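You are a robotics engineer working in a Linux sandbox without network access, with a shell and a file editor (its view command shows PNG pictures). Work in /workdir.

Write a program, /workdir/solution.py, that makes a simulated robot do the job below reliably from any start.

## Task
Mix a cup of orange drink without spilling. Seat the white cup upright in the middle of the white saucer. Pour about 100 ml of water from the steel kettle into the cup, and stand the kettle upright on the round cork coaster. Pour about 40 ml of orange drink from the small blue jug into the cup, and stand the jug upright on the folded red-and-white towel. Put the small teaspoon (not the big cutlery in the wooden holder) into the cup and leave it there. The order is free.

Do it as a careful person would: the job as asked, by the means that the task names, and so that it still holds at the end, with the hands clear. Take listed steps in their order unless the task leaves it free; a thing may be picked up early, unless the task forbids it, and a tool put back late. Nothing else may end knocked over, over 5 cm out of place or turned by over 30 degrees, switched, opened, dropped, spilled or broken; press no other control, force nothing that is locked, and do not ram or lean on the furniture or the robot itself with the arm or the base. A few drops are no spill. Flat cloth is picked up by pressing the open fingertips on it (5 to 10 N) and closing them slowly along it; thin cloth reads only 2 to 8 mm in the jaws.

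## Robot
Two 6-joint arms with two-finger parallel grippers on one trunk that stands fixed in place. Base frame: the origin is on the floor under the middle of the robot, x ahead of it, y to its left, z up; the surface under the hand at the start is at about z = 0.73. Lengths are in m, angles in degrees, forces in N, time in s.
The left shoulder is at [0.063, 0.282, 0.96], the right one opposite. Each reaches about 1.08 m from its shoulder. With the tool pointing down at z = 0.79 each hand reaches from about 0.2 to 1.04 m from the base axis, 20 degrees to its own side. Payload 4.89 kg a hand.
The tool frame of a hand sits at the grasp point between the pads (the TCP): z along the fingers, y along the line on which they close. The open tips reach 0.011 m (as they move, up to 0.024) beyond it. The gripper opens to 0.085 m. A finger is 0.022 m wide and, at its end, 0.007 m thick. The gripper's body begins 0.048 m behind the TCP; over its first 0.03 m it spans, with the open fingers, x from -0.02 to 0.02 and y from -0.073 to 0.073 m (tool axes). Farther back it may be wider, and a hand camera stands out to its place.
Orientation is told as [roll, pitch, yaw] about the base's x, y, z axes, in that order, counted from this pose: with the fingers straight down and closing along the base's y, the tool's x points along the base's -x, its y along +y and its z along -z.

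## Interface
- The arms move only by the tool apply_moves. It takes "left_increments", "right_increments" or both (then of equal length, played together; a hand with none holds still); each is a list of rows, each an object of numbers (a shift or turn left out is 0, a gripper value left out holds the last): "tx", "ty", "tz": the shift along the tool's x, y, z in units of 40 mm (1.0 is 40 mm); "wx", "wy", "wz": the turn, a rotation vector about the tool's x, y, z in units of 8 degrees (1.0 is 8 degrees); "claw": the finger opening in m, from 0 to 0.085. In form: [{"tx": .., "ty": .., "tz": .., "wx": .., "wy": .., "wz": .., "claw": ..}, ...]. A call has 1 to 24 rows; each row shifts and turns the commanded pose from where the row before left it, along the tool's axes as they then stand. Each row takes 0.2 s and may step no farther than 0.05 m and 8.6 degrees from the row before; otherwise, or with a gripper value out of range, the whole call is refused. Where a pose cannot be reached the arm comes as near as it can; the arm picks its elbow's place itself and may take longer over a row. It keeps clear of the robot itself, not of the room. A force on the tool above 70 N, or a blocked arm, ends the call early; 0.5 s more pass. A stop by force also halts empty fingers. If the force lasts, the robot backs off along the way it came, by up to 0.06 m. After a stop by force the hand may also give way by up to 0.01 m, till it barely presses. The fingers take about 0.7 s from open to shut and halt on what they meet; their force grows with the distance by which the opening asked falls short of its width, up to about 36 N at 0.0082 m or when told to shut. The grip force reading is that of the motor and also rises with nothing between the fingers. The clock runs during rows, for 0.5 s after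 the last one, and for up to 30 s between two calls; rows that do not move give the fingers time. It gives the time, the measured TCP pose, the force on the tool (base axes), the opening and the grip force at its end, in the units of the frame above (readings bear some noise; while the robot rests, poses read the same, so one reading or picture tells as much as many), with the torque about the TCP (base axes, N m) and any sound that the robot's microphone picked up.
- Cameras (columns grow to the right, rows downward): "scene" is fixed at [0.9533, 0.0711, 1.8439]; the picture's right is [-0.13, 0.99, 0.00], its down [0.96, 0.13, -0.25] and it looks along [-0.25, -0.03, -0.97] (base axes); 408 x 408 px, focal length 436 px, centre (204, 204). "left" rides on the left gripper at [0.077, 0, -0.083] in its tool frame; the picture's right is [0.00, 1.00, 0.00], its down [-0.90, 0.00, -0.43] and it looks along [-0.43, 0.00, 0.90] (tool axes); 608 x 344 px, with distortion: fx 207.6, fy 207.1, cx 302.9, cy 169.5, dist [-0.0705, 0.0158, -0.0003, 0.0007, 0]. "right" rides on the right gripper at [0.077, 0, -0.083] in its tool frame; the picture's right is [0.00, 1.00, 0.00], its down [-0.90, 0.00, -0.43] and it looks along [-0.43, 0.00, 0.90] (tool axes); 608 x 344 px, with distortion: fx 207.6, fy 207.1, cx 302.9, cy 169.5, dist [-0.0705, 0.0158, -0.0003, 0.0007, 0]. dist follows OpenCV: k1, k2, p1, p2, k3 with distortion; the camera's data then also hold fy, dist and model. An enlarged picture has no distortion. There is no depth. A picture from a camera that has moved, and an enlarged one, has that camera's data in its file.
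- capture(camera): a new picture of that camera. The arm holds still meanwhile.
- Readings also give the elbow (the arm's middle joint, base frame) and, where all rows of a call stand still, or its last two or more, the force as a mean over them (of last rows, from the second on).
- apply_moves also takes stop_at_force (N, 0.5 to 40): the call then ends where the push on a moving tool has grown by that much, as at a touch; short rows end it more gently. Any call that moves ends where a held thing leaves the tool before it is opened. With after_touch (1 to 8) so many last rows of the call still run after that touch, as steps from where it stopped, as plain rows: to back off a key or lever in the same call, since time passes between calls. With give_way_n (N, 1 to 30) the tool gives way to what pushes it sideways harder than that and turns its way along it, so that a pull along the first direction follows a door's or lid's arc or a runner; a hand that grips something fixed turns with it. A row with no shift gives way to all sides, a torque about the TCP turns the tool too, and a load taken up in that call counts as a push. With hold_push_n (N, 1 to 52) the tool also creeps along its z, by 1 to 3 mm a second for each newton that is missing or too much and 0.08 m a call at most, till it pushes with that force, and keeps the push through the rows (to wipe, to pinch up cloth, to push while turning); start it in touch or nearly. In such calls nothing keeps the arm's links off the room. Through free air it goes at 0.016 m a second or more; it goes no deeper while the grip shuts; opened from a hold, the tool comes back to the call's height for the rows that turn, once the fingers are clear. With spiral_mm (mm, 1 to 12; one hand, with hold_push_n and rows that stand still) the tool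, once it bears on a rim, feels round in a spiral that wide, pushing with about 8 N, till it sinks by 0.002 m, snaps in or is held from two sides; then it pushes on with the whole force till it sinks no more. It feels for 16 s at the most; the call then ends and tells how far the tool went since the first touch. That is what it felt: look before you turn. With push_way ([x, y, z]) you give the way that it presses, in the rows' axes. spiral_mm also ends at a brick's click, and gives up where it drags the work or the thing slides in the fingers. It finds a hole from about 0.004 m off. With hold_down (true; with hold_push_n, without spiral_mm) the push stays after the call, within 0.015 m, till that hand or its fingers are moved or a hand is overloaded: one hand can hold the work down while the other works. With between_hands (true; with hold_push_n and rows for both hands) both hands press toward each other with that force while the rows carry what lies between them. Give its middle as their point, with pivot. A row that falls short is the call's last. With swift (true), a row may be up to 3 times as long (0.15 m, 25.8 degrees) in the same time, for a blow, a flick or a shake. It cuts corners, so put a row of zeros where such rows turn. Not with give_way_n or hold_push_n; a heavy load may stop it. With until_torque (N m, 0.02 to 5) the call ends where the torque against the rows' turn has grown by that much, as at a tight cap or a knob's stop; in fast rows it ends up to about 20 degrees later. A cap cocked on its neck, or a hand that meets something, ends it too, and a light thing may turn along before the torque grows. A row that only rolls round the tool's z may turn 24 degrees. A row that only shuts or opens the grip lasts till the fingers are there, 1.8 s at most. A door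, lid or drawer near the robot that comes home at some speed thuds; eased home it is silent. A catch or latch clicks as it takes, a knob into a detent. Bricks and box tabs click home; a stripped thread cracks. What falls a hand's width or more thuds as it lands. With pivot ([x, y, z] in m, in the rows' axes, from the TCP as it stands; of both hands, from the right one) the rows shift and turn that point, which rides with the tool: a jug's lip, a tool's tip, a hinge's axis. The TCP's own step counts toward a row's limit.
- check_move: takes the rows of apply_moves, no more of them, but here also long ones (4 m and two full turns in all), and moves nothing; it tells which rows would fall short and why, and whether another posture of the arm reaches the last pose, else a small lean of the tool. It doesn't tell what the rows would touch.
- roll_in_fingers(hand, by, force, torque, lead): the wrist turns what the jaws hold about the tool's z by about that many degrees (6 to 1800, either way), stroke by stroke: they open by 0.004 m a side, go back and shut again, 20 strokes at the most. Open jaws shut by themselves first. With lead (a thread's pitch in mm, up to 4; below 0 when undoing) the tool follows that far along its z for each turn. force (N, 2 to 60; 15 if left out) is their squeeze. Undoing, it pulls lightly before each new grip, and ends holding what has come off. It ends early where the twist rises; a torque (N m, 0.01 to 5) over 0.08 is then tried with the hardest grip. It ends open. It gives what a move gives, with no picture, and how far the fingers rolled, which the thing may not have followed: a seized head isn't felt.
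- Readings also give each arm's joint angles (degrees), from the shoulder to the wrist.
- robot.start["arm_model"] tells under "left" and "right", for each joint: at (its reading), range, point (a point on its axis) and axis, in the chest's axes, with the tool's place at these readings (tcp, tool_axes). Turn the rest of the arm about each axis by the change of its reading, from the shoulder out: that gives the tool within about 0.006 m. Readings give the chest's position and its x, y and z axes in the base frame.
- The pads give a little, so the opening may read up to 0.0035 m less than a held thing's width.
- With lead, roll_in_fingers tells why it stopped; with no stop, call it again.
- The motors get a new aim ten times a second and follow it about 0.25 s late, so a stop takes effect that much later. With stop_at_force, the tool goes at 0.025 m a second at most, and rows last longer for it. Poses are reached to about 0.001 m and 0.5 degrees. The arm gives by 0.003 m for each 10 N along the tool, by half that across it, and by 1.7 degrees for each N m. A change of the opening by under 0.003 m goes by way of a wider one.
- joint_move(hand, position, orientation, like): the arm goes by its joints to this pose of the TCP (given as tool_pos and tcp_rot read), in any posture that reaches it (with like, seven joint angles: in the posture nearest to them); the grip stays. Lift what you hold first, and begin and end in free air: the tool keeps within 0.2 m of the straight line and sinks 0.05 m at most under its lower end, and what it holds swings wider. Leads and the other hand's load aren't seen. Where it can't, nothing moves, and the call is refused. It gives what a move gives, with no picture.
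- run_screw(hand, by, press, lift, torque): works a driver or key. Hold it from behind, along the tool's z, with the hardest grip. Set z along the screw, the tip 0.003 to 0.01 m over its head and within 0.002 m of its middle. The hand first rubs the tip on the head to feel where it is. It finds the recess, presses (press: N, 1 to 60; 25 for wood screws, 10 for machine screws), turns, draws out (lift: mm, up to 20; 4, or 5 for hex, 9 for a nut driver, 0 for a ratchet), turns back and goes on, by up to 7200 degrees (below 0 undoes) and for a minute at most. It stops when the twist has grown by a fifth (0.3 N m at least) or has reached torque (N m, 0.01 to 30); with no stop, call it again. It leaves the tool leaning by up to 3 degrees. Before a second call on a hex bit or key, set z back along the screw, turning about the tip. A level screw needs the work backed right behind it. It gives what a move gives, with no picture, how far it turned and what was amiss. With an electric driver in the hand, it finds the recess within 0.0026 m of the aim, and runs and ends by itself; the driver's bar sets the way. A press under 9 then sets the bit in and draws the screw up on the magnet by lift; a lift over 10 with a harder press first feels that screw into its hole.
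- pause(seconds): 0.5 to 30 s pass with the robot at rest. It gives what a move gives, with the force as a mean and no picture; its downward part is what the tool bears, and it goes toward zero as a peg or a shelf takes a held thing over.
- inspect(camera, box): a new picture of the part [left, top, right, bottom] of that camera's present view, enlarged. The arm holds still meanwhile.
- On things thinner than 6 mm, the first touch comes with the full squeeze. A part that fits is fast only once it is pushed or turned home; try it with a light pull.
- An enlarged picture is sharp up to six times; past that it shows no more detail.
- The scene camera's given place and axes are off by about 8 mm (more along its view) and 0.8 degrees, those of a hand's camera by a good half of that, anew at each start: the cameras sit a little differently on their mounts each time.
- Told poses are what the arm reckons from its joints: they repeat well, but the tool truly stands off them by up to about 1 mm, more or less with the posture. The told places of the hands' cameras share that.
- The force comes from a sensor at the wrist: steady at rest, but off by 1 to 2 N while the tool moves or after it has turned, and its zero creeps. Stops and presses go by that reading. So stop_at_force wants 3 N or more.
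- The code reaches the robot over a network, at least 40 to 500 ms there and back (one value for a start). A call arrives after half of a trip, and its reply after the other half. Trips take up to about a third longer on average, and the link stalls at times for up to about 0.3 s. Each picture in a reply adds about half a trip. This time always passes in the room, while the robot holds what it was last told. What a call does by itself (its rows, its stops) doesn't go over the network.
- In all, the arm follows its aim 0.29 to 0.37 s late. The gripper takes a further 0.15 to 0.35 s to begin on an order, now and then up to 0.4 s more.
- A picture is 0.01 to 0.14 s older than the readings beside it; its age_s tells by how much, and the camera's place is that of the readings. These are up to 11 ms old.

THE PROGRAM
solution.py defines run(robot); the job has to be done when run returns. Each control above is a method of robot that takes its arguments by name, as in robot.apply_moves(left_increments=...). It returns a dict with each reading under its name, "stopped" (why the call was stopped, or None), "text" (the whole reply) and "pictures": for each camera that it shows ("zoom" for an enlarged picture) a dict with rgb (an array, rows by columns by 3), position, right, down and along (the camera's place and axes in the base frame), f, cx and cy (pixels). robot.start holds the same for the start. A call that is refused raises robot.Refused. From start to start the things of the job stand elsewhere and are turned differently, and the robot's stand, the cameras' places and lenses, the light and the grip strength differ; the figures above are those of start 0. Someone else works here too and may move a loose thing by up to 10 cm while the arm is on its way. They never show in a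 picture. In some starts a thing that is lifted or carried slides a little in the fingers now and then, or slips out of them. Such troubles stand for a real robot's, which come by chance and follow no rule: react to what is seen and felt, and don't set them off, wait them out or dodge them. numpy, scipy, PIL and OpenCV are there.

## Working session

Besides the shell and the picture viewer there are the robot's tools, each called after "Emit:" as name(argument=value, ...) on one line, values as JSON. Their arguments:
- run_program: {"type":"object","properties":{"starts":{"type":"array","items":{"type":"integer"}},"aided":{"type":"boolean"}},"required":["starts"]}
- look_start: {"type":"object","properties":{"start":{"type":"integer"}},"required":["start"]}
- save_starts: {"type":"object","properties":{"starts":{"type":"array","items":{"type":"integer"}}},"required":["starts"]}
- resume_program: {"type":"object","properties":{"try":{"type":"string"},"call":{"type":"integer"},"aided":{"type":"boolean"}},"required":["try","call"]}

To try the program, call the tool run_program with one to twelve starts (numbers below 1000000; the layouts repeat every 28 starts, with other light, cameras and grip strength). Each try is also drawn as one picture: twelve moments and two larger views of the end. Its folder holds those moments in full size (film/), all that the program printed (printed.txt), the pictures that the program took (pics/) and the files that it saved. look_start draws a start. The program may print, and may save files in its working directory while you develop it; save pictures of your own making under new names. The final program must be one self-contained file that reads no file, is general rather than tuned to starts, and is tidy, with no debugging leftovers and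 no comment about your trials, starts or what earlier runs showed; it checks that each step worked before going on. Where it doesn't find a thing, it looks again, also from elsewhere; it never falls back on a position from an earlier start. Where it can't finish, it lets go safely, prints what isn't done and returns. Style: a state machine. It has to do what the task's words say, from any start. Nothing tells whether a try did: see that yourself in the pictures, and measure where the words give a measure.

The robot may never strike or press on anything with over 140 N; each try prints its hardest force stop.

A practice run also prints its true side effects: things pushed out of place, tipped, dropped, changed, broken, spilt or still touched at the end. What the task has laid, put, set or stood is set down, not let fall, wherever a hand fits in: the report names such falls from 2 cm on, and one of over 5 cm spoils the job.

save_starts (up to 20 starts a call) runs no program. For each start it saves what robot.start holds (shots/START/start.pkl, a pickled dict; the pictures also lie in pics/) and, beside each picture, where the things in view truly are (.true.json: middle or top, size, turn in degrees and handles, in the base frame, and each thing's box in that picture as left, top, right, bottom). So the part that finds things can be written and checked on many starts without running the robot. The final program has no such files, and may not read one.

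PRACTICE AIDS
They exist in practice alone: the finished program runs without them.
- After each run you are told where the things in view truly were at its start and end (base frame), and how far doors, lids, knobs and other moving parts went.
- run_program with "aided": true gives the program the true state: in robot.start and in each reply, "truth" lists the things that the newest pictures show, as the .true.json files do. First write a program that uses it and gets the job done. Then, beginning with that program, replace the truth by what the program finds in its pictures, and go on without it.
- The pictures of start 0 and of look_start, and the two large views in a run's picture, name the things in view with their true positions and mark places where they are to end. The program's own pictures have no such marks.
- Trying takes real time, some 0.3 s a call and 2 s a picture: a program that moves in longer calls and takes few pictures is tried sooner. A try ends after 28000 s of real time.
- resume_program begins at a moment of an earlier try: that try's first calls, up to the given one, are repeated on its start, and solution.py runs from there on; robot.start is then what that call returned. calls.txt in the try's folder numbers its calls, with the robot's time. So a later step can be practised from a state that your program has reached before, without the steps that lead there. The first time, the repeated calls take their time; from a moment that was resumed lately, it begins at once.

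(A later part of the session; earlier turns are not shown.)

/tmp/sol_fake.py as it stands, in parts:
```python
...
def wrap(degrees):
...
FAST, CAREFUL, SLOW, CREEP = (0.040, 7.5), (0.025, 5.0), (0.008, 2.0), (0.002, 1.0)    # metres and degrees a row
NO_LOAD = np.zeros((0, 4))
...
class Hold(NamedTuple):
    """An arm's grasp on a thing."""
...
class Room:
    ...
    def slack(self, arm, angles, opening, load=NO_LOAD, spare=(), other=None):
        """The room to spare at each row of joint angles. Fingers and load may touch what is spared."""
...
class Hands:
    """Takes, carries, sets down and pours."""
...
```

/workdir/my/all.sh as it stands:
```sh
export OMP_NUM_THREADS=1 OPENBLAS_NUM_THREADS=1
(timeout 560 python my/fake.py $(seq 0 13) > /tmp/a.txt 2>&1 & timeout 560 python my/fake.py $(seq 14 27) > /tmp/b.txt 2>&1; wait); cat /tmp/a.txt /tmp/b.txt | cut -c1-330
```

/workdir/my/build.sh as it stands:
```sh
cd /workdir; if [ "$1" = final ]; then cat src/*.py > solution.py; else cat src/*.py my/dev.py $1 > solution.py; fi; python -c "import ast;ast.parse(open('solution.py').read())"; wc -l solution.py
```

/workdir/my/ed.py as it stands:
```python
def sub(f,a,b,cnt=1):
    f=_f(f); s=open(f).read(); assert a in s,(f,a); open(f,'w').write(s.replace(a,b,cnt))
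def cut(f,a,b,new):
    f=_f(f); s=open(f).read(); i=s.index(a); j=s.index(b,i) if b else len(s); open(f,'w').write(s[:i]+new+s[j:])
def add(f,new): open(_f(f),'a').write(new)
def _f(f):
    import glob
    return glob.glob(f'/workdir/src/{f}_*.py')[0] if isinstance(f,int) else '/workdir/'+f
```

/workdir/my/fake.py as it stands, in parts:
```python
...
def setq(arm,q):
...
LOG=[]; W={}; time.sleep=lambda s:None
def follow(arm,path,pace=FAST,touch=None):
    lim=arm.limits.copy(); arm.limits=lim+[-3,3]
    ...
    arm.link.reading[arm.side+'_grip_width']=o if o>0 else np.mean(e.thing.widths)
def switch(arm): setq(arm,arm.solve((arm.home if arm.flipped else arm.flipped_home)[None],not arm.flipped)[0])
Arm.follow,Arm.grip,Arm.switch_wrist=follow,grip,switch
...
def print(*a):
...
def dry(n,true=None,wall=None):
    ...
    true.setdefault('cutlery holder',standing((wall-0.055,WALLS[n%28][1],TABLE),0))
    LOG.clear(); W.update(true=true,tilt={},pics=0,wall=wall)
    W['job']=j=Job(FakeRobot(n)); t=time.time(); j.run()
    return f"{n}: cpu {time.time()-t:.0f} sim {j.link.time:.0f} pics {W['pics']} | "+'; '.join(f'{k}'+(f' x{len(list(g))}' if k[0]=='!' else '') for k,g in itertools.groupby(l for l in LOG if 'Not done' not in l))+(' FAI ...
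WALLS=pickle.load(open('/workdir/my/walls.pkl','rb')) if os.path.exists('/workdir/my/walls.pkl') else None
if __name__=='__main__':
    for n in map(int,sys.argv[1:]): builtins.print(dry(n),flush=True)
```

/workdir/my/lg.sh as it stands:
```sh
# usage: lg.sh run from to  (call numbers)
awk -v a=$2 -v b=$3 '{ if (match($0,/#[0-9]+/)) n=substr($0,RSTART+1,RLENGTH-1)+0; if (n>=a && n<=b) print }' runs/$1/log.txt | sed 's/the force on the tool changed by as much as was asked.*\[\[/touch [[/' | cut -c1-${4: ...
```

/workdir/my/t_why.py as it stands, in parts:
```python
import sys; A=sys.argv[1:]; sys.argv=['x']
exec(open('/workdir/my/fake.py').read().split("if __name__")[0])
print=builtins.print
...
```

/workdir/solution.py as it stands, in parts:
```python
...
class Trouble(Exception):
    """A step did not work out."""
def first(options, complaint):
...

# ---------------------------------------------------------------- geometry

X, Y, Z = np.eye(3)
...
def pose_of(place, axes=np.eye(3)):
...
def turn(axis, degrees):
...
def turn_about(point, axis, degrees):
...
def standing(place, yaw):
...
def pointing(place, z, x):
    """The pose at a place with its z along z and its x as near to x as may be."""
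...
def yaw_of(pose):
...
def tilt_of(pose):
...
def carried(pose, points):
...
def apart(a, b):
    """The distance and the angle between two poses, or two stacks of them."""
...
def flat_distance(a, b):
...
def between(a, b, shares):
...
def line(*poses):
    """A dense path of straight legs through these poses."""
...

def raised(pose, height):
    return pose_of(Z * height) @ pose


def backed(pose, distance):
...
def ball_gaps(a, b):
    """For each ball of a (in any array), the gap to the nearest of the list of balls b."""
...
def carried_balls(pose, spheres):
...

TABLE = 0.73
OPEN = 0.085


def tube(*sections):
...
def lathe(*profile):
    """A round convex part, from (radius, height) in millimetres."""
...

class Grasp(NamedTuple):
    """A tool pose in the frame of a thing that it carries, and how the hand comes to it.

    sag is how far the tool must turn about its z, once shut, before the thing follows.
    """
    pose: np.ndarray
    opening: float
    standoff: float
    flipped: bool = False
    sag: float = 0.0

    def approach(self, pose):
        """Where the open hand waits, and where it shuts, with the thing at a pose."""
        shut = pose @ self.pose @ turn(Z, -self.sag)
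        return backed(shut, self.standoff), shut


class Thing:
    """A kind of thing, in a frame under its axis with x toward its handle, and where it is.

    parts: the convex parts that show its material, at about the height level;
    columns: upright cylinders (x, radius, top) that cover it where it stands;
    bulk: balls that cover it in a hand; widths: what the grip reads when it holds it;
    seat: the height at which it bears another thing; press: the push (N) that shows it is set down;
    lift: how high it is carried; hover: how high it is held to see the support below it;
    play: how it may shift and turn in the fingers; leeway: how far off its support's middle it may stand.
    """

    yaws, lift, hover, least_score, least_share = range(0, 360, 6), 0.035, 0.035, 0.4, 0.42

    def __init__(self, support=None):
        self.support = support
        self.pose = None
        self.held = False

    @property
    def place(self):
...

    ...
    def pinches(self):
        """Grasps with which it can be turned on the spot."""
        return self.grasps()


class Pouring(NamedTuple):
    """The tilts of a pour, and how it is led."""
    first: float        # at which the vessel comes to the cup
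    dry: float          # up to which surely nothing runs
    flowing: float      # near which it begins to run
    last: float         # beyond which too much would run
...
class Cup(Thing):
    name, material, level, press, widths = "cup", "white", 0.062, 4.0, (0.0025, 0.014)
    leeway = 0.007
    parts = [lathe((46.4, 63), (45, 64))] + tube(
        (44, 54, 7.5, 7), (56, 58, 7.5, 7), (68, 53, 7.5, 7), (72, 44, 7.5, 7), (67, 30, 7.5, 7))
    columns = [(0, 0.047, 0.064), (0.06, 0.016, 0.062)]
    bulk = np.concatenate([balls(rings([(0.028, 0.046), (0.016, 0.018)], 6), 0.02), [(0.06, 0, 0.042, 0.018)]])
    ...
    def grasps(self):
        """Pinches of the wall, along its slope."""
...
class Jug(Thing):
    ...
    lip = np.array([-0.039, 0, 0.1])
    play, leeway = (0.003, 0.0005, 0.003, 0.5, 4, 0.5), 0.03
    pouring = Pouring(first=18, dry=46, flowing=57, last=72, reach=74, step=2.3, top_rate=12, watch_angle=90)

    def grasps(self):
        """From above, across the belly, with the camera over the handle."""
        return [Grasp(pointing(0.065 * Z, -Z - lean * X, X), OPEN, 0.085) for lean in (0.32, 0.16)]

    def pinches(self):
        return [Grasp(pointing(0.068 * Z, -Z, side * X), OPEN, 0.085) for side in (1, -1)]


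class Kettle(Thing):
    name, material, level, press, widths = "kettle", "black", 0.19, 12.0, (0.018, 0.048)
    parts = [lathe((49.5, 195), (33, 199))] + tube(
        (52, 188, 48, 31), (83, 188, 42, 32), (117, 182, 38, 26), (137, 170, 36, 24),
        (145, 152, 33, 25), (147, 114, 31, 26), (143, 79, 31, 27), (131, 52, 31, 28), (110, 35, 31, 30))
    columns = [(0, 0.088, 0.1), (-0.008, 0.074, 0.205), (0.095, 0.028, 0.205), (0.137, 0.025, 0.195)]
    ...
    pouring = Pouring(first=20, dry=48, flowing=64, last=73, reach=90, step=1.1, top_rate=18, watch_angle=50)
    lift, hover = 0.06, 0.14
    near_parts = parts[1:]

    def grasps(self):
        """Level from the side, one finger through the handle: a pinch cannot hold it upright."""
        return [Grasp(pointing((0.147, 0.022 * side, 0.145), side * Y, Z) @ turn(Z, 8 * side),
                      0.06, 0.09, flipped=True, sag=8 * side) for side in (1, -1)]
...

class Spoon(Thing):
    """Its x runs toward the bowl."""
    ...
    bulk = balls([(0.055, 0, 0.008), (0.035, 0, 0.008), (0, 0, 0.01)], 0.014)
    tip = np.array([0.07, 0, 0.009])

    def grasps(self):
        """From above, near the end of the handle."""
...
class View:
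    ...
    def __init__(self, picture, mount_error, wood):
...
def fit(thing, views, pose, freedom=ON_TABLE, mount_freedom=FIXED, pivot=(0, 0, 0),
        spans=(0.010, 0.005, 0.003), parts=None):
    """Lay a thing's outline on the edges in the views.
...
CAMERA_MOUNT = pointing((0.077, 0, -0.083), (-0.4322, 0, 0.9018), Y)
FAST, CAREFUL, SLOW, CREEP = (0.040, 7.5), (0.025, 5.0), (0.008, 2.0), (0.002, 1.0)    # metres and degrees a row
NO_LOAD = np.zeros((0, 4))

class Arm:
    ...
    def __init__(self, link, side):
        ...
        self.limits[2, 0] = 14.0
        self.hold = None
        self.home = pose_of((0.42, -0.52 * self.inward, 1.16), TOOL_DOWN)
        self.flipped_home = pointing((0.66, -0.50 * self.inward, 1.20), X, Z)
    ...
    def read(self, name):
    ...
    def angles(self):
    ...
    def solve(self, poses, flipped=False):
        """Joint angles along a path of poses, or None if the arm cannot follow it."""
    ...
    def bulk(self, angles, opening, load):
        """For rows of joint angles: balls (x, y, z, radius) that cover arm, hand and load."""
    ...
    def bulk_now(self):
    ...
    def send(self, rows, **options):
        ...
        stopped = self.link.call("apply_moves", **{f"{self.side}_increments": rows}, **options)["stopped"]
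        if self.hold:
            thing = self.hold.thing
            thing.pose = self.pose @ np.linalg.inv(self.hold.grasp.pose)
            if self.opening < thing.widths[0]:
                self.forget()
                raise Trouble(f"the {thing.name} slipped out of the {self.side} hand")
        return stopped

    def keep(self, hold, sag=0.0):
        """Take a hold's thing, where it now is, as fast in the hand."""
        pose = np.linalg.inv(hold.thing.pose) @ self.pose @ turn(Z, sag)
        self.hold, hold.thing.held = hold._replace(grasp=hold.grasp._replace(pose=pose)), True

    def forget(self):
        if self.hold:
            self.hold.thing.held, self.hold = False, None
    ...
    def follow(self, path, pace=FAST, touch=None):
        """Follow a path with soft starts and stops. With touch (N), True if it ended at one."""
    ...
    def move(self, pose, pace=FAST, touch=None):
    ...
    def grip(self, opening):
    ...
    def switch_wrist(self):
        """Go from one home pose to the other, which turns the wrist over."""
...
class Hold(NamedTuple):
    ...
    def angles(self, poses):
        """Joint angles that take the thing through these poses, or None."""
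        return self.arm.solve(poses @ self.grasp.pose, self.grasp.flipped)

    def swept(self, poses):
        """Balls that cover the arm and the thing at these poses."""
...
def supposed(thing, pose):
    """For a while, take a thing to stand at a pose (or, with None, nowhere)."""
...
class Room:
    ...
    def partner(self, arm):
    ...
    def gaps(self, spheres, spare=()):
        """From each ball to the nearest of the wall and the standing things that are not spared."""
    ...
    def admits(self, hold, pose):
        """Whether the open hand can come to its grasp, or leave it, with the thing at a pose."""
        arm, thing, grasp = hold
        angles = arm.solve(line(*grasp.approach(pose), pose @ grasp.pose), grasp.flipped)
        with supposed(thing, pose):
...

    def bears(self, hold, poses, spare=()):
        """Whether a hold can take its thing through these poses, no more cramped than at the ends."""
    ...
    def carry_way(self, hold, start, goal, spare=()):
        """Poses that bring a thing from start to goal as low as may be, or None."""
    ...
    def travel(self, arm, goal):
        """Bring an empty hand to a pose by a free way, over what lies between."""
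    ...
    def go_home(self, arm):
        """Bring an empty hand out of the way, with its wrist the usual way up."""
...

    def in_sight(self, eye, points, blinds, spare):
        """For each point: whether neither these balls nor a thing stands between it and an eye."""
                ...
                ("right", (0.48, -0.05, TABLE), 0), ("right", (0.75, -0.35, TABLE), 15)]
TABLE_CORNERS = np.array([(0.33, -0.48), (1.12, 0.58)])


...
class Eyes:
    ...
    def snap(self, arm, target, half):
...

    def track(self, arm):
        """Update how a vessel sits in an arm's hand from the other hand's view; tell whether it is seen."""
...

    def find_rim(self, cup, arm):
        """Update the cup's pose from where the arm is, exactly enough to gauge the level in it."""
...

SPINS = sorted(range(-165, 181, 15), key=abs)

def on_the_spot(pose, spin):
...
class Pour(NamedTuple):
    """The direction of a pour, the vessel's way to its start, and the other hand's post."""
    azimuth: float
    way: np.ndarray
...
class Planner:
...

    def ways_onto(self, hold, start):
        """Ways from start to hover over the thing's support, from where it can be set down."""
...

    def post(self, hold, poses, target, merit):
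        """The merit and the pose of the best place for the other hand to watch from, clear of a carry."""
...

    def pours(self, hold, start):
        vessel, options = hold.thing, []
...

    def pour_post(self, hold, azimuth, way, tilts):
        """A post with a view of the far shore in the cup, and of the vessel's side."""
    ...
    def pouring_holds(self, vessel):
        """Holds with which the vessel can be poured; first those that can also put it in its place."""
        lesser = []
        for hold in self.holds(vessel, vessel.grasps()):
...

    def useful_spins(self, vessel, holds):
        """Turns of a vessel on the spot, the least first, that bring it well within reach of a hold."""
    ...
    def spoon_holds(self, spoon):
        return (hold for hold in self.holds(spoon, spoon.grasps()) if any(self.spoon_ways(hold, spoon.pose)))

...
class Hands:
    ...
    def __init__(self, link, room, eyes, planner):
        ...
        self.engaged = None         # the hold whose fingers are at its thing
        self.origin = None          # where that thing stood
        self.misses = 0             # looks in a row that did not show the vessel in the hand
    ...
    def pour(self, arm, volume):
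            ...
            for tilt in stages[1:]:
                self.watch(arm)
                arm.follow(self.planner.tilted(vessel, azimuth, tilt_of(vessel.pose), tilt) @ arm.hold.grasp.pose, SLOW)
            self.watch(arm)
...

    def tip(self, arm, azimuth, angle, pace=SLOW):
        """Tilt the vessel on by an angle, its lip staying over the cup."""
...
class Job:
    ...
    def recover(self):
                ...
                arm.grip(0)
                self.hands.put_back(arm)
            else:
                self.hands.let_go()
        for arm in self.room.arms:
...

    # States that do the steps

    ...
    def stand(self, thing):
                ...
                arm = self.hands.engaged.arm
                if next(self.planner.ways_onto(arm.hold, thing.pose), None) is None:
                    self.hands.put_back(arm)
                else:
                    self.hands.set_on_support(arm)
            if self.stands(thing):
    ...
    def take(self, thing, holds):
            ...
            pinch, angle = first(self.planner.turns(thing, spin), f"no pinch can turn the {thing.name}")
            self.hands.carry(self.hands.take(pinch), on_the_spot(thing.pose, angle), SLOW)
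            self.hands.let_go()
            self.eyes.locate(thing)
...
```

```bash
cd /workdir; bash my/lg.sh 017_start5 238 300 200 | grep -v "gauge\| tip " > /tmp/l.txt; head -24 /tmp/l.txt; echo; bash my/lg.sh 017_start2 252 290 200 | grep -v "gauge\| tip " | head -30
```

```text
 413.6 #240 track True 0.78 kettle [0.513 0.152 0.827] y-180 t48.9 err[ 0 -4  1] dy-0.9 true_t49.6 w0.0277
 416.9 #242 track True 0.77 kettle [0.514 0.147 0.822] y178 t37.5 err[-2 -7  2] dy-1.5 true_t39.6 w0.0308
 420.2 #244 track True 0.83 kettle [0.518 0.139 0.817] y176 t24.1 err[ -8 -16  -1] dy-3.6 true_t26.3 w0.0344
 420.2 #244 PRINT The cup holds 106 ml of water.
 420.2 #244 park_kettle ======== real 2190
 429.6 #247 STOP stopped in row 3 (right hand): touch [[-0.5, -0.1, 0.8], [-0.8, 0.1, -6.2]]
 429.6 #247 lower touch True dz [-2.775 -1.267 46.234] F[-0.8  0.1 -6.2] w0.0403 kettle [ 0.925 -0.184  0.776] y110 t0.8 err[62 19 53] dy17.6 true_t18.2
 442.8 #252 PRINT park_kettle: joint_move was refused: the controller broke the call off; the robot may have moved
 442.8 #252 recover ======== real 2871
 447.8 #253 PRINT recover: the right arm did not get through: it fell short
 447.8 #253 recover ======== real 2964
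 447.8 #253 survey ======== real 2964
 450.7 #255 Traceback (most recent call last):
  File "solution.py", line 1752, in run
    Job(robot).run()
    ~~~~~~~~~~~~~~^^
  File "solution.py", line 1522, in run
    state = state()
  File "solution.py", line 1719, in g
    r = f(self, *a, **k)
  File "solution.py", line 1536, in survey
    missing = self.eyes.survey([thing for thing in self.room.things if thing not in covered])
  File "solution.py", line 1719, in g
    r = f(self, *a, **k)

 673.4 #253 track True 0.84 kettle [0.503 0.262 0.828] y-180 t34.4 err[-1 -4  0] dy-0.9 true_t34.7 w0.0284
 677.2 #255 track True 0.82 kettle [0.501 0.253 0.819] y-180 t23.4 err[-4 -7  0] dy-1.6 true_t24.7 w0.0292
 677.2 #255 PRINT The cup holds 101 ml of water.
 677.2 #255 park_kettle ======== real 2712
 692.9 #259 STOP stopped in row 18 (right hand): touch [[2.8, 0.5, 7.0], [0.3, 0.4, -6.9]]
 692.9 #259 lower touch True dz [ 5.837 -1.393  0.195] F[ 0.3  0.4 -6.9] w0.0292 kettle [ 0.993 -0.021  0.73 ] y162 t2.6 err[-5 -3  4] dy-1.2 true_t0.0
 718.1 #266 spot True 0.75 0.74 kettle [ 0.99  -0.016  0.73 ] y163 t0.0 err[0 1 0] dy0.1 true_t0.0
 718.1 #266 spot False 0.0 0.0 coaster [ 0.73  -0.247  0.73 ] y0 t0.0 err[1 0 0]
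 735.1 #271 glance True 0.54 kettle [ 0.99  -0.017  0.73 ] y163 t0.0 err[0 0 0] dy0.1 true_t0.0
 743.4 #273 take right w0.0292 F[-0.8  0.8 -3.3] z[ 0. -1.  0.] kettle [ 0.99  -0.017  0.73 ] y163 t0.0 err[ 2 -1  0] dy0.1 true_t0.0
 754.5 #276 spot True 0.89 0.66 coaster [ 0.73  -0.246  0.73 ] y-4 t0.0 err[1 1 0]
 757.7 #278 track True 0.21 kettle [ 0.725 -0.246  0.79 ] y87 t1.5 err[ 0 -2  2] dy0.1 true_t1.5 w0.0328
 767.0 #280 STOP stopped in row 18 (right hand): touch [[2.5, 1.1, 6.6], [0.2, 0.6, -9.2]]
 767.0 #280 lower touch True dz [-1.13  -2.159  3.069] F[ 0.2  0.6 -9.2] w0.0328 kettle [ 0.729 -0.249  0.739] y88 t1.1 err[ 0 -3  0] dy0.2 true_t2.0
 792.0 #287 spot True 0.89 0.67 kettle [ 0.728 -0.247  0.736] y88 t0.0 err[-1  0  1] dy-0.1 true_t0.0
 792.0 #287 spot False 0.12 0.0 coaster [ 0.73  -0.247  0.73 ] y-2 t0.0 err[1 1 0]
 792.0 #287 add_spoon ======== real 2936
 801.8 #290 spot True 0.75 rim0.92 cup [0.704 0.259 0.735] y-90 t0.0 err[-1 -2  0] dy-3.2 true_t0.0
```

```bash
cd /workdir; cp -r src /tmp/src_before_legs; cat > /tmp/e1.py <<'EOF'
exec(open('/workdir/my/ed.py').read())
# ---- head
sub(10,'''# ---------------------------------------------------------------- geometry
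''','''def exists(options):
    return next(iter(options), None) is not None


# ---------------------------------------------------------------- geometry
''')
sub(10,'''def raised(pose, height):''','''def legs(poses, stride):
    """A path in pieces of about a stride or 25 degrees; a piece goes up or down, or else across."""
    distance, angle = apart(poses[:-1], poses[1:])
    lengths = np.maximum(distance / stride, angle / 25)
    steep = np.abs(np.diff(poses[:, 2, 3])) > 0.9 * distance
    steps, start, length = np.flatnonzero(lengths > 0.002), 0, 0.0
    for step, following in zip(steps, [*steps[1:], None]):
        length += lengths[step]
        if following is None or steep[following] != steep[step] or length + lengths[following] > 1.1:
            yield poses[start:step + 2]
            start, length = step + 1, 0.0


def raised(pose, height):''')
# ---- things
cut(20,'class Grasp(NamedTuple):','class Thing:','''class Grasp(NamedTuple):
    """A tool pose in the frame of a thing that it carries, and how the hand comes to it.

    A hook is a grasp from the side, with the wrist turned over and one finger through a handle.
    """
    pose: np.ndarray
    opening: float
    standoff: float
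    hook: bool = False

    def approach(self, pose):
        """Where the open hand waits, and where it shuts, with the thing at a pose."""
        return backed(pose @ self.pose, self.standoff), pose @ self.pose

    def swing(self, angle):
        """How the thing moves, in its own frame, as it swings in the fingers."""
        return turn_about(self.pose[:3, 3], Y if self.hook else self.pose[:3, 1], angle)


''')
cut(20,'    bulk: balls that cover it in a hand;','    def __init__(self, support=None):','''    bulk: balls that cover it in a hand; widths: what the grip reads when it holds it;
    firm: the least reading at which it is held well enough to go on with;
    seat: the height at which it bears another thing; press: the push (N) that shows it is set down;
    lift: how high it is carried; stride: how far between two checks of the grip; pace: how fast;
    hover: how high it is held to see the support below it; leeway: how far off its middle it may stand;
    play: how it may shift and turn in the fingers; slips: (drop, swing) at which it is sought there.
    """

    yaws, least_score, least_share = range(0, 360, 6), 0.4, 0.42
    firm, lift, stride, pace, hover = 0.0, 0.035, 0.035, SLOW, 0.035
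    slips = sorted(itertools.product((0, 0.01, 0.02, 0.03, 0.04), (0, 15, -15, 30, -30)),
                   key=lambda slip: 1000 * slip[0] + abs(slip[1]))

''')
sub(20,'OPEN = 0.085\n','OPEN = 0.085\nFAST, CAREFUL, SLOW, CREEP = (0.040, 7.5), (0.025, 5.0), (0.008, 2.5), (0.002, 1.0)    # metres and degrees a row\n')
sub(40,'FAST, CAREFUL, SLOW, CREEP = (0.040, 7.5), (0.025, 5.0), (0.008, 2.0), (0.002, 1.0)    # metres and degrees a row\n','')
sub(20,'''        return self.grasps()


class Pouring''','''        return self.grasps()

    def gives(self, grasp, before, after):
        """How it has moved in a grasp, in its own frame, when the opening has changed so."""
        return np.eye(4)


class Pouring''')
sub(20,'''    leeway = 0.007
''','''    play, leeway = (0.004, 0.004, 0.008, 5, 5, 5), 0.007
''')
sub(20,'''    columns = [(0, 0.047, 0.064)''','''    near_parts = [lathe((25, 0), (33.5, 10), (39, 20), (42, 30), (43.5, 40), (44.7, 50), (46.4, 63), (45, 64))]
    columns = [(0, 0.047, 0.064)''')
sub(20,'''    play, leeway = (0.003, 0.0005, 0.003, 0.5, 4, 0.5), 0.03
    pouring = Pouring(first=18,''','''    play, leeway, firm = (0.005, 0.001, 0.008, 1, 8, 3), 0.03, 0.0635
    pouring = Pouring(first=0,''')
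sub(20,'pointing(0.065 * Z, -Z - lean * X, X)','pointing(0.0625 * Z, -Z - lean * X, X)')
sub(20,'''for side in (1, -1)]


class Kettle''','''for side in (1, -1)]

    def gives(self, grasp, before, after):
        """It narrows up to its neck, so the fingers close as it slides down."""
        return pose_of(Z * 2.6 * (max(after, 0.0615) - max(before, 0.0615)))


class Kettle''')
sub(20,'"kettle", "black", 0.19, 12.0, (0.018, 0.048)','"kettle", "black", 0.19, 18.0, (0.018, 0.058)')
sub(20,'''    lift, hover = 0.06, 0.14
''','''    lift, stride, pace, hover = 0.06, 0.09, CAREFUL, 0.14
    slips = [(0, swing) for swing in (0, -5, 5, -10, 10, -15, 15)]
''')
cut(20,'        return [Grasp(pointing((0.147, 0.022','class Spoon(Thing)','''        return [Grasp(pointing((0.147, 0.022 * side, 0.145), side * Y, Z), 0.06, 0.09, hook=True) for side in (1, -1)]

    def pinches(self):
        """Across the top of the handle, clear of the switch, the most upright first."""
        options = []
        for lean, roll, side in itertools.product((0, 20, -15, 40, -30, 60), (0, 12, -12, 24, -24, 36, -36), (1, -1)):
            axes = turn(Y, lean) @ turn(X, roll) @ pointing((0, 0, 0), -Z, side * X)
            for cost, bar in ((0, (0.134, 0, 0.173) if lean >= 0 else (0.125, 0, 0.178)), (20, (0.092, 0, 0.187))):
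                grasp = Grasp(backed(pose_of(bar) @ axes, 0.004), OPEN, 0.07)
                options.append((cost + abs(roll) + abs(lean) / 3, grasp))
        return [grasp for _, grasp in sorted(options, key=lambda option: option[0])]

    def gives(self, grasp, before, after):
        """On a hook it sags as its weight pries the fingers apart."""
        return grasp.swing(-1450 * grasp.hook * (max(after, 0.0285) - max(before, 0.0285)))


''')
sub(20,'''    tip = np.array([0.07, 0, 0.009])
''','''    tip = np.array([0.07, 0, 0.009])
    stride, pace, slips = 1.0, CAREFUL, []
''')
# ---- arm
sub(40,'''        self.hold = None
        self.home''','''        self.hold, self.held_width = None, 0.0
        self.home''')
cut(40,'''        if self.hold:
            thing = self.hold.thing
            thing.pose = self.pose''','    def forget(self):','''        if self.hold:
            _, thing, grasp = self.hold
            if self.opening < thing.widths[0]:
                self.forget()
                raise Trouble(f"the {thing.name} slipped out of the {self.side} hand")
            thing.pose = self.pose @ np.linalg.inv(grasp.pose) @ thing.gives(grasp, self.held_width, self.opening)
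            self.keep(self.hold)
        return stopped

    def keep(self, hold):
        """Take a hold's thing, where it now is, as fast in the hand."""
        grasp = hold.grasp._replace(pose=np.linalg.inv(hold.thing.pose) @ self.pose)
        self.hold, self.held_width, hold.thing.held = hold._replace(grasp=grasp), self.opening, True

''')
sub(40,'self.grasp.flipped','self.grasp.hook')
# ---- room
sub(50,'angles = arm.solve(line(*grasp.approach(pose), pose @ grasp.pose), grasp.flipped)','angles = arm.solve(line(*grasp.approach(pose)), grasp.hook)')
sub(50,'''    def bears(self, hold''','''    def vacant(self, hold, pose):
        """Whether a held thing can be left at a pose on the bare table."""
        inland = (TABLE_CORNERS[0] + 0.12 < pose[:2, 3]) & (pose[:2, 3] < TABLE_CORNERS[1] - 0.12)
        return inland.all() and self.gaps(carried_balls(pose, hold.thing.bulk)).min() > 0.012 and self.admits(hold, pose)

    def bears(self, hold''')
sub(50,'''    def in_sight(self''','''    def all_home(self):
        """Bring both hands out of the way, beginning with the one that can go."""
        with suppress(Trouble):
            self.go_home(self.arms[0])
        for arm in self.arms[::-1]:
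            self.go_home(arm)

    def in_sight(self''')
sub(60,'TABLE_CORNERS = np.array([(0.33, -0.48), (1.12, 0.58)])\n','')
sub(20,'TABLE = 0.73\n','TABLE = 0.73\nTABLE_CORNERS = np.array([(0.33, -0.48), (1.12, 0.58)])\n')
# ---- eyes
cut(60,'    def track(self, arm):','    def find_rim','''    def track(self, arm, thorough=True):
        """Update how a thing sits in an arm's hand; tell whether it is seen.

        The hand's own camera shows it, roughly; one that is on a hook takes the other hand's.
        """
        _, thing, grasp = arm.hold
        watcher, parts, blur = (self.room.partner(arm), thing.parts, 0) if grasp.hook else (arm, thing.near_parts, 0.008)
        view = self.frame(watcher, thing)
        best, best_pose = 0.56, None
        for drop, swing in thing.slips if thorough else thing.slips[:1]:
            pose, _, share = fit(thing, [view], thing.pose @ grasp.swing(swing) @ pose_of(-Z * drop), thing.play,
                                 pivot=grasp.pose[:3, 3], spans=(0.014, 0.007, 0.003), parts=parts)
            moved = np.linalg.norm(carried(pose - thing.pose, thing.bulk[:, :3]), axis=1).max()
            if drop == swing == 0 and share > 0.5 and moved < blur:
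                return True
            if share > best:
                best, best_pose = share + 0.03, pose
            if best > (0.68 if grasp.hook else 0.88):
                break
        if best_pose is not None:
            thing.pose = best_pose
            arm.keep(arm.hold)
        return best_pose is not None

''')
# ---- plans
sub(70,'SPINS = sorted(range(-165, 181, 15), key=abs)','SPINS = sorted(range(-175, 181, 5), key=lambda spin: (spin % 15 != 0, abs(spin)))')
sub(70,'''    """The direction of a pour, the vessel's way to its start, and the other hand's post."""
''','''    """How good a pour is, its direction, the vessel's way to its start, and the other hand's post."""
    worth: float
''')
cut(70,'    def ways_onto(self, hold, start):','    def post(self','''    def landings(self, hold, start):
        """Poses over the thing's support, the least turned from start first, from which it can be set down."""
        thing = hold.thing
        for spin in SPINS:
            goal = standing(thing.goal, yaw_of(start) + spin)
            over = raised(goal, thing.hover)
            if self.room.admits(hold, goal) and self.room.bears(hold, line(over, goal), (thing.support,)):
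                yield over

    def ways_onto(self, hold, start):
        ways = (self.room.carry_way(hold, start, over, (hold.thing.support,)) for over in self.landings(hold, start))
        return (way for way in ways if way is not None)

''')
cut(70,'    def pours(self, hold, start):','    def pour_post','''    def pours(self, hold):
        """The pours that a hold can make and the other hand can watch, in no order."""
        vessel = hold.thing
        for azimuth in range(-180, 180, 12):
            tilts = self.tilted(vessel, azimuth, vessel.pouring.first, vessel.pouring.reach)
            if self.room.bears(hold, tilts[::-1]) and self.room.bears(hold, tilts):
                way = self.room.carry_way(hold, vessel.pose, tilts[0])
                if way is not None:
                    worth, post = self.pour_post(hold, azimuth, way, tilts)
                    if worth > 0.1:
                        yield Pour(worth - len(way) / 200 - 6 * (way[:, 2, 3].max() - TABLE), azimuth, way, post)

    def best_pour(self, hold):
        """Of the good pours, one after which the vessel can go straight to its place, if there is one."""
        pours = sorted(self.pours(hold), key=lambda pour: -pour.worth)
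        onward = (pour for pour in pours[:6] if exists(self.ways_onto(hold, pour.way[-1])))
        return first(itertools.chain(onward, pours), f"no way to pour the {hold.thing.name}")

''')
cut(70,'        lesser = []','    def useful_spins','''        holds = sorted(self.holds(vessel, vessel.grasps()), key=lambda hold: not exists(self.landings(hold, vessel.pose)))
        return (hold for hold in holds if exists(self.pours(hold)))

    def placing_holds(self, thing):
        return (hold for hold in self.holds(thing, thing.grasps()) if exists(self.ways_onto(hold, thing.pose)))

    def placeable(self, thing, pose):
        """Whether a hand could take a thing from a pose to its support."""
        with supposed(thing, pose):
            return exists(self.placing_holds(thing))

''')
sub(70,'if any(self.spoon_ways(hold, spoon.pose))','if exists(self.spoon_ways(hold, spoon.pose))')
# ---- hands
cut(80,'        self.origin = None','    def tip(self','''        self.trail = []             # the poses through which that thing came, from where it stood
        self.misses = 0             # looks in a row that did not show the vessel in the hand

    def take(self, hold):
        """Close a hand on a thing, which stays where it stands."""
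        arm, thing, grasp = hold
        self.room.go_home(self.room.partner(arm))
        if grasp.hook:
            self.room.go_home(arm)
            arm.switch_wrist()
        arm.grip(grasp.opening)
        self.room.travel(arm, grasp.approach(thing.pose)[0])
        if not self.eyes.glance(thing, arm):
            raise Trouble(f"the {thing.name} has gone from in front of the hand")
        self.engaged, self.trail = hold, [thing.pose]
        goal = grasp.approach(thing.pose)[1]
        if arm.follow(line(arm.pose, backed(goal, grasp.standoff - 0.01), goal), SLOW, touch=7):
            raise Trouble(f"the fingers met something on the way to the {thing.name}")
        arm.grip(0)
        if not thing.widths[0] < arm.opening < thing.widths[1]:
            raise Trouble(f"the fingers missed the {thing.name}")
        arm.keep(hold)
        return arm

    def check_grip(self, arm):
        if arm.opening < arm.hold.thing.firm:
            raise Trouble(f"the {arm.hold.thing.name} has slid too far in the fingers")

    def look_in_hand(self, arm):
        if arm.hold.thing.slips and not arm.hold.grasp.hook:
            self.eyes.track(arm)

    def carry(self, arm, poses, wary=True):
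        """Take what an arm holds through these poses, making up after each leg for any slip.

        The other arm gives way if it must. Wary, it does not go on with a poor grip.
        """
        thing, other = arm.hold.thing, self.room.partner(arm)
        if arm.hold.angles(poses) is None or ball_gaps(arm.hold.swept(poses), other.bulk_now()).min() < 0.025:
            self.room.go_home(other)
        for leg in legs(poses, thing.stride):
            arm.follow(np.concatenate([line(thing.pose, leg[0]), leg]) @ arm.hold.grasp.pose, thing.pace)
            self.trail.extend(leg[1:])
            self.look_in_hand(arm)
            if wary:
                self.check_grip(arm)

    def lower(self, arm, goal, beyond=0.014):
        """Bring what an arm holds down to a goal, or as far as it can go; tell whether it touched."""
        return arm.move(raised(goal, -beyond) @ arm.hold.grasp.pose, CREEP, touch=arm.hold.thing.press)

    def let_go(self):
        """Open the engaged hand and draw it back the way it came."""
        hold, self.engaged = self.engaged, None
        arm, thing, grasp = hold
        with suppress(Trouble):
            self.room.go_home(self.room.partner(arm))
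        arm.forget()
        arm.grip(grasp.opening)
        if arm.move(backed(arm.pose, grasp.standoff), SLOW, touch=10):
            self.engaged = hold
            raise Trouble(f"the fingers are caught on the {thing.name}")
        if arm.flipped:
            self.room.go_home(arm)

    def set_down(self, arm, goal):
        """Set what an arm holds down at a goal; let go only once it stands there."""
        thing = arm.hold.thing
        for _ in range(3):
            self.carry(arm, line(thing.pose, raised(goal, 0.026)), wary=False)
            touched = self.lower(arm, goal)
            self.look_in_hand(arm)
            if touched and thing.place[2] < goal[2, 3] + 0.018 and tilt_of(thing.pose) < 12:
                thing.pose = goal
                self.let_go()
                return
        raise Trouble(f"the {thing.name} does not come to stand")

    def set_on_support(self, arm):
        """Carry a thing over its support, see with the other hand that this is still there, and set it down."""
        thing, watcher = arm.hold.thing, self.room.partner(arm)
        support = thing.support
        for _ in range(4):
            way = first(self.planner.ways_onto(arm.hold, thing.pose), f"no way onto the {support.name}")
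            worth, post = self.planner.landing_post(arm.hold, way)
            self.carry(arm, way)
            if worth <= 0:
                break
            self.room.travel(watcher, post)
            before = support.pose
            if not self.eyes.spot(support, self.eyes.snap(watcher, support.place, 0.17)):
                raise Trouble(f"the {support.name} is not where it was")
            if flat_distance(before, support.pose) < 0.012:
                support.pose = between(before, support.pose, 0.5)[0]
                break
        else:
            raise Trouble(f"the {support.name} does not stay in one place")
        goal = standing(thing.goal, yaw_of(way[-1]))
        if arm.hold.grasp.hook:
            self.carry(arm, line(thing.pose, raised(goal, 0.8 * thing.lift)))
            if worth > 0:
                self.eyes.track(arm)
        self.set_down(arm, goal)

    def put_down(self, arm, suits=lambda pose: True):
        """Go back the way that the held thing came, to the first vacant place that suits, and set it down."""
        thing, goal = arm.hold.thing, self.trail[0]
        if apart(thing.pose, goal)[0] < 0.006:
            self.let_go()
            return
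        way = [pose for pose in self.trail[::-1] if pose[2, 3] > TABLE + 0.95 * thing.lift]
        for count in range(1, len(way), 2):
            place = standing((*way[count][:2, 3], TABLE), yaw_of(way[count]))
            if self.room.vacant(arm.hold, place) and suits(place):
                way, goal = way[:count + 1], place
                break
        self.carry(arm, line(thing.pose, *way, raised(goal, thing.lift)), wary=False)
        self.set_down(arm, goal)

    def pour(self, arm, volume):
        """Pour from what an arm holds till the cup has that volume; the other hand watches."""
        vessel, cup, watcher = arm.hold.thing, self.planner.cup, self.room.partner(arm)
        _, azimuth, way, post = self.planner.best_pour(arm.hold)
        self.room.travel(watcher, post)
        self.eyes.find_rim(cup, watcher)
        self.carry(arm, way)
        upright, dry = vessel.pouring.first, vessel.pouring.dry
        stages, self.misses = np.linspace(upright, dry, 1 + math.ceil((dry - upright) / 16)), 0
        try:
            for tilt in stages[1:]:
                self.watch(arm)
                arm.follow(self.planner.tilted(vessel, azimuth, tilt_of(vessel.pose), tilt) @ arm.hold.grasp.pose, SLOW)
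            self.watch(arm)
            self.eyes.find_rim(cup, watcher)
            return self.dose(arm, azimuth, volume)
        finally:
            for tilt in stages[::-1]:
                if arm.hold and tilt < tilt_of(vessel.pose):
                    poses = self.planner.tilted(vessel, azimuth, tilt_of(vessel.pose), tilt)
                    arm.follow(raised(poses, 0.008) @ arm.hold.grasp.pose, SLOW)
                    self.eyes.track(arm)

    def watch(self, arm, thorough=True):
        """See that the vessel is still well in the hand."""
        self.misses = 0 if self.eyes.track(arm, thorough) else self.misses + 1
        self.check_grip(arm)
        if self.misses > 3:
            raise Trouble(f"the {arm.hold.thing.name} is not seen in the hand")

''')
sub(80,'''            self.watch(arm)
            seen =''','''            self.watch(arm, thorough=False)
            seen =''')
# ---- job
cut(90,'                self.hands.put_back(arm)\n            else:\n                self.hands.let_go()','    # States that do','''                self.hands.put_down(arm)
            else:
                self.hands.let_go()
        self.room.all_home()
        return self.survey if self.attempts[self.survey] < ATTEMPTS else None

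    def give_up(self):
        """Set down what is held, right where it is, and let go of it once it stands."""
        with suppress(Trouble):
            if self.hands.engaged:
                arm, thing, _ = self.hands.engaged
                if not arm.hold or self.hands.lower(arm, raised(thing.pose, TABLE - thing.place[2]), beyond=0.03):
                    self.hands.let_go()
        return None

    def finish(self):
        self.room.all_home()
        return None

''')
sub(90,'''                if next(self.planner.ways_onto(arm.hold, thing.pose), None) is None:
                    self.hands.put_back(arm)
                else:
                    self.hands.set_on_support(arm)''','''                if exists(self.planner.ways_onto(arm.hold, thing.pose)):
                    self.hands.set_on_support(arm)
                else:
                    self.hands.put_down(arm, lambda pose: self.planner.placeable(thing, pose))''')
sub(90,'''            self.hands.carry(self.hands.take(pinch), on_the_spot(thing.pose, angle), SLOW)
''','''            arm = self.hands.take(pinch)
            arm.follow(on_the_spot(thing.pose, angle) @ arm.hold.grasp.pose, SLOW)
''')
EOF
python /tmp/e1.py && grep -n "flipped\b" src/*.py | grep grasp; bash my/build.sh final; python -m pyflakes solution.py 2>/dev/null | head
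```

```text
1770 solution.py
```

```bash
cd /workdir; cat > /tmp/e2.py <<'EOF'
exec(open('/workdir/my/ed.py').read())
sub(80,"        if apart(thing.pose, goal)[0] < 0.006:","        if apart(thing.pose, goal)[0] < 0.006 and tilt_of(thing.pose) < 8:")
cut('my/fake.py','def follow(arm','def switch(arm)','''import random
SLIP=float(os.environ.get('SLIP',0)); ERR=float(os.environ.get('ERR',0))
def follow(arm,path,pace=FAST,touch=None):
    lim=arm.limits.copy(); arm.limits=lim+[-3,3]
    q=arm.solve(path,arm.flipped); arm.limits=lim
    if q is None: raise Trouble('FAKE unreachable')
    d,a=apart(path[:-1],path[1:]); arm.link.reading['time_s']+=0.2*np.maximum(d/(min(pace[0],0.005) if touch else pace[0]),a/pace[1]).sum()+1.3
    hit=False
    if touch and arm.hold and pace is CREEP and not isinstance(arm.hold.thing,Spoon): q=arm.solve(raised(path[-1],0.014)[None],arm.flipped); hit=True
    setq(arm,q[-1]); W['calls']+=1
    if arm.hold:
        _,th,g=arm.hold; th.pose=arm.pose@np.linalg.inv(g.pose); r=arm.link.reading; k=arm.side+'_grip_width'
        if g.hook and not hit:
            r[k]=0.0285+0.5*(r[k]-0.0285)+0.5*W['sag']/1450*np.clip((55-tilt_of(th.pose))/35,0,1)
            if W['err'] is not None: th.pose=th.pose@turn_about(g.pose[:3,3],Z,W['err'][0])@turn_about(g.pose[:3,3],X,W['err'][1]); W['err']=None
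        if th.name=='jug' and not hit and random.random()<SLIP and r[k]>0.063: r[k]-=random.choice((0.002,0.004,0.006)); LOG.append(f'slip{r[k]*1000:.0f}')
        th.pose=th.pose@th.gives(g,arm.held_width,arm.opening); arm.keep(arm.hold)
        W['true'][th.name]=th.pose
        if hasattr(th,'lip'): W['tilt'][th.name]=max(W['tilt'].get(th.name,0),tilt_of(th.pose))
    return hit
def grip(arm,o):
    e=W['job'].hands.engaged
    if o>0: arm.link.reading[arm.side+'_grip_width']=o
    elif not arm.hold:
        arm.link.reading[arm.side+'_grip_width']={'jug':0.0717,'kettle':0.0285}.get(e.thing.name,0.006)
        W['err']=(random.choice((-1,1))*ERR,random.choice((-1,1))*ERR/2); W['sag']=random.uniform(6,20)
_lg=Hands.let_go
def lg(s):
    th=s.engaged.thing
    if th.name!='teaspoon': W['true'][th.name]=standing(th.place,yaw_of(th.pose))
    _lg(s)
Hands.let_go=lg
_pd=Hands.put_down
def pd(s,*a): LOG.append('PUTDOWN'); _pd(s,*a)
Hands.put_down=pd
''')
sub('my/fake.py','pics=0,','pics=0,calls=0,')
sub('my/fake.py',"pics {W['pics']} |","pics {W['pics']} calls {W['calls']} |")
sub('my/fake.py',"    LOG.clear();","    random.seed(n); LOG.clear();")
EOF
python /tmp/e2.py; ERR=3 bash my/all.sh
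```

```text
0: cpu 10 sim 644 pics 187 calls 186 | cup l; jug l y82 -3,-0,-10; az-96 eye-39/37/0.45; kettle r y-12 5,2,-8; kettle r y-57 0,10,0; az108 eye57/36/0.39; teaspoon l
1: cpu 17 sim 644 pics 181 calls 187 | cup l; jug l y140 -3,-0,-10; az0 eye-90/43/0.29; kettle l y14 5,-2,-8; kettle l y44 -0,-10,-0; az-84 eye-51/36/0.39; teaspoon l
2: cpu 73 sim 596 pics 167 calls 172 | cup l; jug l y-46 -0,-0,-10; jug l y-76 -3,-0,-10; az-24 eye-66/29/0.49; kettle r y161 -0,-10,-0; az0 eye60/36/0.39; teaspoon l
3: cpu 15 sim 689 pics 189 calls 192 | cup l; jug l y43 -3,-0,-10; az12 eye-87/43/0.29; kettle r y-69 0,10,0; az132 eye48/36/0.39; !! add_spoon: no pinch can turn the teaspoon x5 FAIL
4: cpu 10 sim 565 pics 160 calls 163 | cup l; jug l y-152 -3,-0,-10; az24 eye-99/43/0.29; kettle r y91 -0,-10,-0; az0 eye60/28/0.36; teaspoon l
5: cpu 14 sim 552 pics 160 calls 160 | cup l; jug l y24 -3,-0,-10; az0 eye-90/44/0.34; kettle r y110 -0,-10,-0; az0 eye60/36/0.39; teaspoon l
6: cpu 48 sim 618 pics 177 calls 177 | cup l; jug r y-25 -0,-0,-10; jug l y35 -3,-0,-10; az-96 eye6/44/0.40; kettle r y-79 0,10,0; az96 eye54/36/0.39; teaspoon l
7: cpu 14 sim 573 pics 159 calls 169 | cup l; jug l y138 -3,-0,-10; az36 eye-96/43/0.29; kettle r y95 -0,-10,-0; az-12 eye72/43/0.29; teaspoon l
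8: cpu 13 sim 567 pics 166 calls 165 | cup l; jug l y59 -3,-0,-10; az-60 eye-90/44/0.34; kettle r y88 -0,-10,-0; az0 eye60/35/0.33; teaspoon l
9: cpu 23 sim 644 pics 188 calls 187 | cup l; jug r y-83 -0,-0,-10; jug l y-128 -3,-0,-10; az-108 eye18/44/0.40; kettle r y-101 0,10,0; az96 eye54/36/0.39; NOPOST; teaspoon l
10: cpu 13 sim 583 pics 159 calls 167 | cup l; jug l y-131 -3,-0,-10; az48 eye-123/44/0.34; kettle r y89 2,-6,-8; kettle r y119 -0,-10,-0; az-12 eye87/36/0.39; teaspoon l
11: cpu 8 sim 605 pics 177 calls 173 | cup l; jug l y1 -3,-0,-10; az-120 eye30/44/0.40; kettle r y-13 5,2,-8; kettle r y-58 0,10,0; az84 eye51/36/0.39; teaspoon l
12: cpu 10 sim 636 pics 178 calls 183 | cup l; jug l y-110 -3,-0,-10; az-132 eye42/44/0.34; kettle r y-15 5,2,-8; kettle r y-60 0,10,0; az84 eye51/36/0.39; teaspoon r
13: cpu 8 sim 629 pics 185 calls 186 | cup r; jug l y167 -3,-0,-10; az-120 eye30/44/0.40; kettle r y-95 0,10,0; az84 eye51/36/0.39; NOPOST; teaspoon l
14: cpu 10 sim 577 pics 165 calls 168 | cup l; jug l y-93 -3,-0,-10; az-48 eye-72/29/0.49; kettle r y125 -0,-10,-0; az-12 eye72/28/0.36; teaspoon l
15: cpu 15 sim 570 pics 162 calls 161 | cup l; jug l y-72 -3,-0,-10; az0 eye-90/35/0.33; kettle r y-23 5,4,-8; kettle r y-68 0,10,0; az132 eye48/36/0.39; teaspoon l
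16: cpu 9 sim 632 pics 195 calls 183 | cup l; jug l y-98 -3,-0,-10; az-108 eye18/44/0.40; kettle r y-103 0,10,0; az84 eye51/36/0.39; teaspoon l
17: cpu 12 sim 625 pics 179 calls 181 | cup l; jug l y-58 -3,-0,-10; az-60 eye-75/29/0.49; kettle r y97 -0,-10,-0; az0 eye60/28/0.36; teaspoon l
18: cpu 16 sim 681 pics 185 calls 197 | cup l; jug l y-146 -3,-0,-10; az-96 eye-24/44/0.40; kettle l y-94 2,6,-8; kettle l y-154 0,10,0; az36 eye-126/44/0.40; PUTDOWN; kettle l y-145 0,10,0; !! park_kettle: FAKE unreachable x1; teaspoon l
19: cpu 10 sim 550 pics 144 calls 152 | cup l; jug l y19 -3,-0,-10; az36 eye-111/43/0.29; kettle r y-48 2,4,-9; kettle r y-78 0,10,0; az132 eye48/36/0.39; teaspoon l
20: cpu 16 sim 661 pics 170 calls 186 | cup l; jug l y-1 -0,-0,-10; jug l y14 -3,-0,-10; az12 eye-102/44/0.40; kettle l y-174 0,0,-10; kettle l y-144 0,10,0; az36 eye-126/44/0.40; PUTDOWN; kettle l y-144 0,10,0; !! park_kettle: FAKE unreachable x1; teaspoon l
21: cpu 11 sim 611 pics 173 calls 182 | cup l; jug r y-176 -3,-0,-10; az-48 eye108/43/0.29; NOPOST; kettle r y-12 3,0,-10; kettle r y-42 0,10,0; az108 eye-48/36/0.39; teaspoon l
22: cpu 17 sim 610 pics 167 calls 170 | cup l; jug r y-33 -0,-0,-10; jug l y-18 -3,-0,-10; az12 eye-87/43/0.29; kettle r y-95 0,0,-10; kettle r y-110 0,10,0; az84 eye51/36/0.39; teaspoon l
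23: cpu 7 sim 539 pics 157 calls 154 | cup l; jug r y151 -3,-0,-10; az120 eye60/44/0.40; kettle r y-80 0,10,0; az132 eye48/36/0.39; teaspoon l
24: cpu 10 sim 616 pics 176 calls 179 | cup l; jug l y25 -3,-0,-10; az-108 eye18/44/0.40; kettle r y-173 -3,0,-9; kettle r y-113 0,10,0; az84 eye51/36/0.39; NOPOST; teaspoon l
25: cpu 12 sim 563 pics 162 calls 161 | cup l; jug r y-83 -3,-0,-10; az132 eye-87/43/0.29; kettle r y-40 5,4,-8; kettle r y-70 0,10,0; az144 eye51/36/0.39; teaspoon l
26: cpu 10 sim 613 pics 177 calls 181 | cup l; jug l y-95 -3,-0,-10; az-60 eye-75/37/0.45; kettle r y132 -0,-10,-0; az-12 eye72/28/0.36; teaspoon l
27: cpu 13 sim 557 pics 163 calls 158 | cup l; jug l y39 -3,-0,-10; az0 eye-90/44/0.34; kettle r y-75 0,10,0; az132 eye48/36/0.39; teaspoon l
```

```bash
cd /workdir; cat my/t_why.py | head -40; cat > /tmp/t3.py <<'EOF'
import sys; sys.argv=['x']
exec(open('/workdir/my/fake.py').read().replace("if __name__=='__main__':","if 0:"))
np.set_printoptions(precision=3,suppress=True,linewidth=200)
builtins.print(dry(3)); j=W['job']
for t in j.room.things: builtins.print(t.name,t.place,round(wrap(yaw_of(t.pose))))
builtins.print('wall',j.room.wall)
sp=j.spoon
for arm in j.room.arms:
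  for g in sp.grasps():
    h=Hold(arm,sp,g); a=arm.solve(line(*g.approach(sp.pose)))
    builtins.print(arm.side,g.pose[:3,0],a is not None and j.room.slack(arm,a,g.opening,spare=(sp,),other=j.room.partner(arm).bulk_at_home).min(), len(list(itertools.islice(j.planner.spoon_ways(h,sp.pose),3))))
    if a is not None:
        b=arm.bulk(a,g.opening,NO_LOAD)
        for t in j.room.things:
            if t is not sp:
                gp=j.room.gaps(b,[o for o in j.room.things if o is not t])
                if gp.min()<0.02: builtins.print('   ',t.name,gp.min().round(3),np.unravel_index(gp.argmin(),gp.shape))
EOF
python /tmp/t3.py
```

```text
import sys; A=sys.argv[1:]; sys.argv=['x']
exec(open('/workdir/my/fake.py').read().split("if __name__")[0])
print=builtins.print
np.set_printoptions(precision=3,suppress=True,linewidth=170)
def setup(n,seated=True):
    j=Job(FakeRobot(n)); L=layout(n); wall=WALLS[n%28][0]; L['cutlery holder']=standing((wall-0.055,WALLS[n%28][1],TABLE),0)
    for t in j.room.things: t.pose=L[t.name]
    j.room.floor=TABLE; j.room.wall=wall
    if seated: j.cup.pose=standing(j.cup.goal,yaw_of(j.cup.pose))
    return j
def why(j,hold,poses,spare=()):
    q=hold.angles(poses)
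    if q is None:
        k=[hold.angles(p[None]) is not None for p in poses]
        return 'ik'+(''.join('.' if o else 'x' for o in k[::max(1,len(k)//6)]))
    with supposed(hold.thing,None):
        s=j.room.slack(hold.arm,q,hold.thing.widths[1],hold.load,(*spare,*j.room.flat_things),j.room.partner(hold.arm).bulk_at_home)
    return 'ok' if s.min()>-0.002 else f'c{s.min()*1000:.0f}@{s.argmin()}'
if A and A[0]=='jug':
  for n in map(int,A[1:]):
    j=setup(n); print(n,'jug',j.jug.place[:2],round(yaw_of(j.jug.pose)),'cup',j.cup.place[:2],'kettle',j.kettle.place[:2])
    for arm in j.room.arms:
        for g in j.jug.grasps()[:1]:
            h=Hold(arm,j.jug,g); r=[]
            for az in range(-180,180,30):
                t=j.planner.tilted(j.jug,az,0,j.jug.last_tilt); w=why(j,h,t)
                if w=='ok':
                    way=j.room.carry_way(h,j.jug.pose,t[0]); w='noway' if way is None else 'nopost' if j.planner.pour_post(h,az,way,t) is None else 'OK'
                r.append(f'{az}:{w}')
            print(' ',arm.side,j.room.admits(h,j.jug.pose),' '.join(r))
3: cpu 12 sim 689 pics 189 calls 192 | cup l; jug l y43 -3,-0,-10; az12 eye-87/43/0.29; kettle r y-69 0,10,0; az132 eye48/36/0.39; !! add_spoon: no pinch can turn the teaspoon x5 FAIL
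cup [0.774 0.2   0.735] 75
jug [ 0.595 -0.327  0.746] -168
kettle [ 0.767 -0.002  0.736] -33
teaspoon [0.632 0.107 0.73 ] 86
cutlery holder [1.039 0.196 0.73 ] 0
saucer [0.774 0.2   0.73 ] -90
towel [ 0.595 -0.327  0.73 ] -176
coaster [ 0.767 -0.002  0.73 ] 109
wall 1.0940000000000003
left [1. 0. 0.] -0.009372739490674659 3
    kettle -0.001 (np.int64(6), np.int64(34))
left [-1.  0.  0.] -0.009372739490674659 3
    kettle -0.001 (np.int64(6), np.int64(38))
right [1. 0. 0.] -0.009372739490674534 0
    kettle -0.001 (np.int64(6), np.int64(34))
right [-1.  0.  0.] -0.009372739490674534 0
    kettle -0.001 (np.int64(6), np.int64(38))
```

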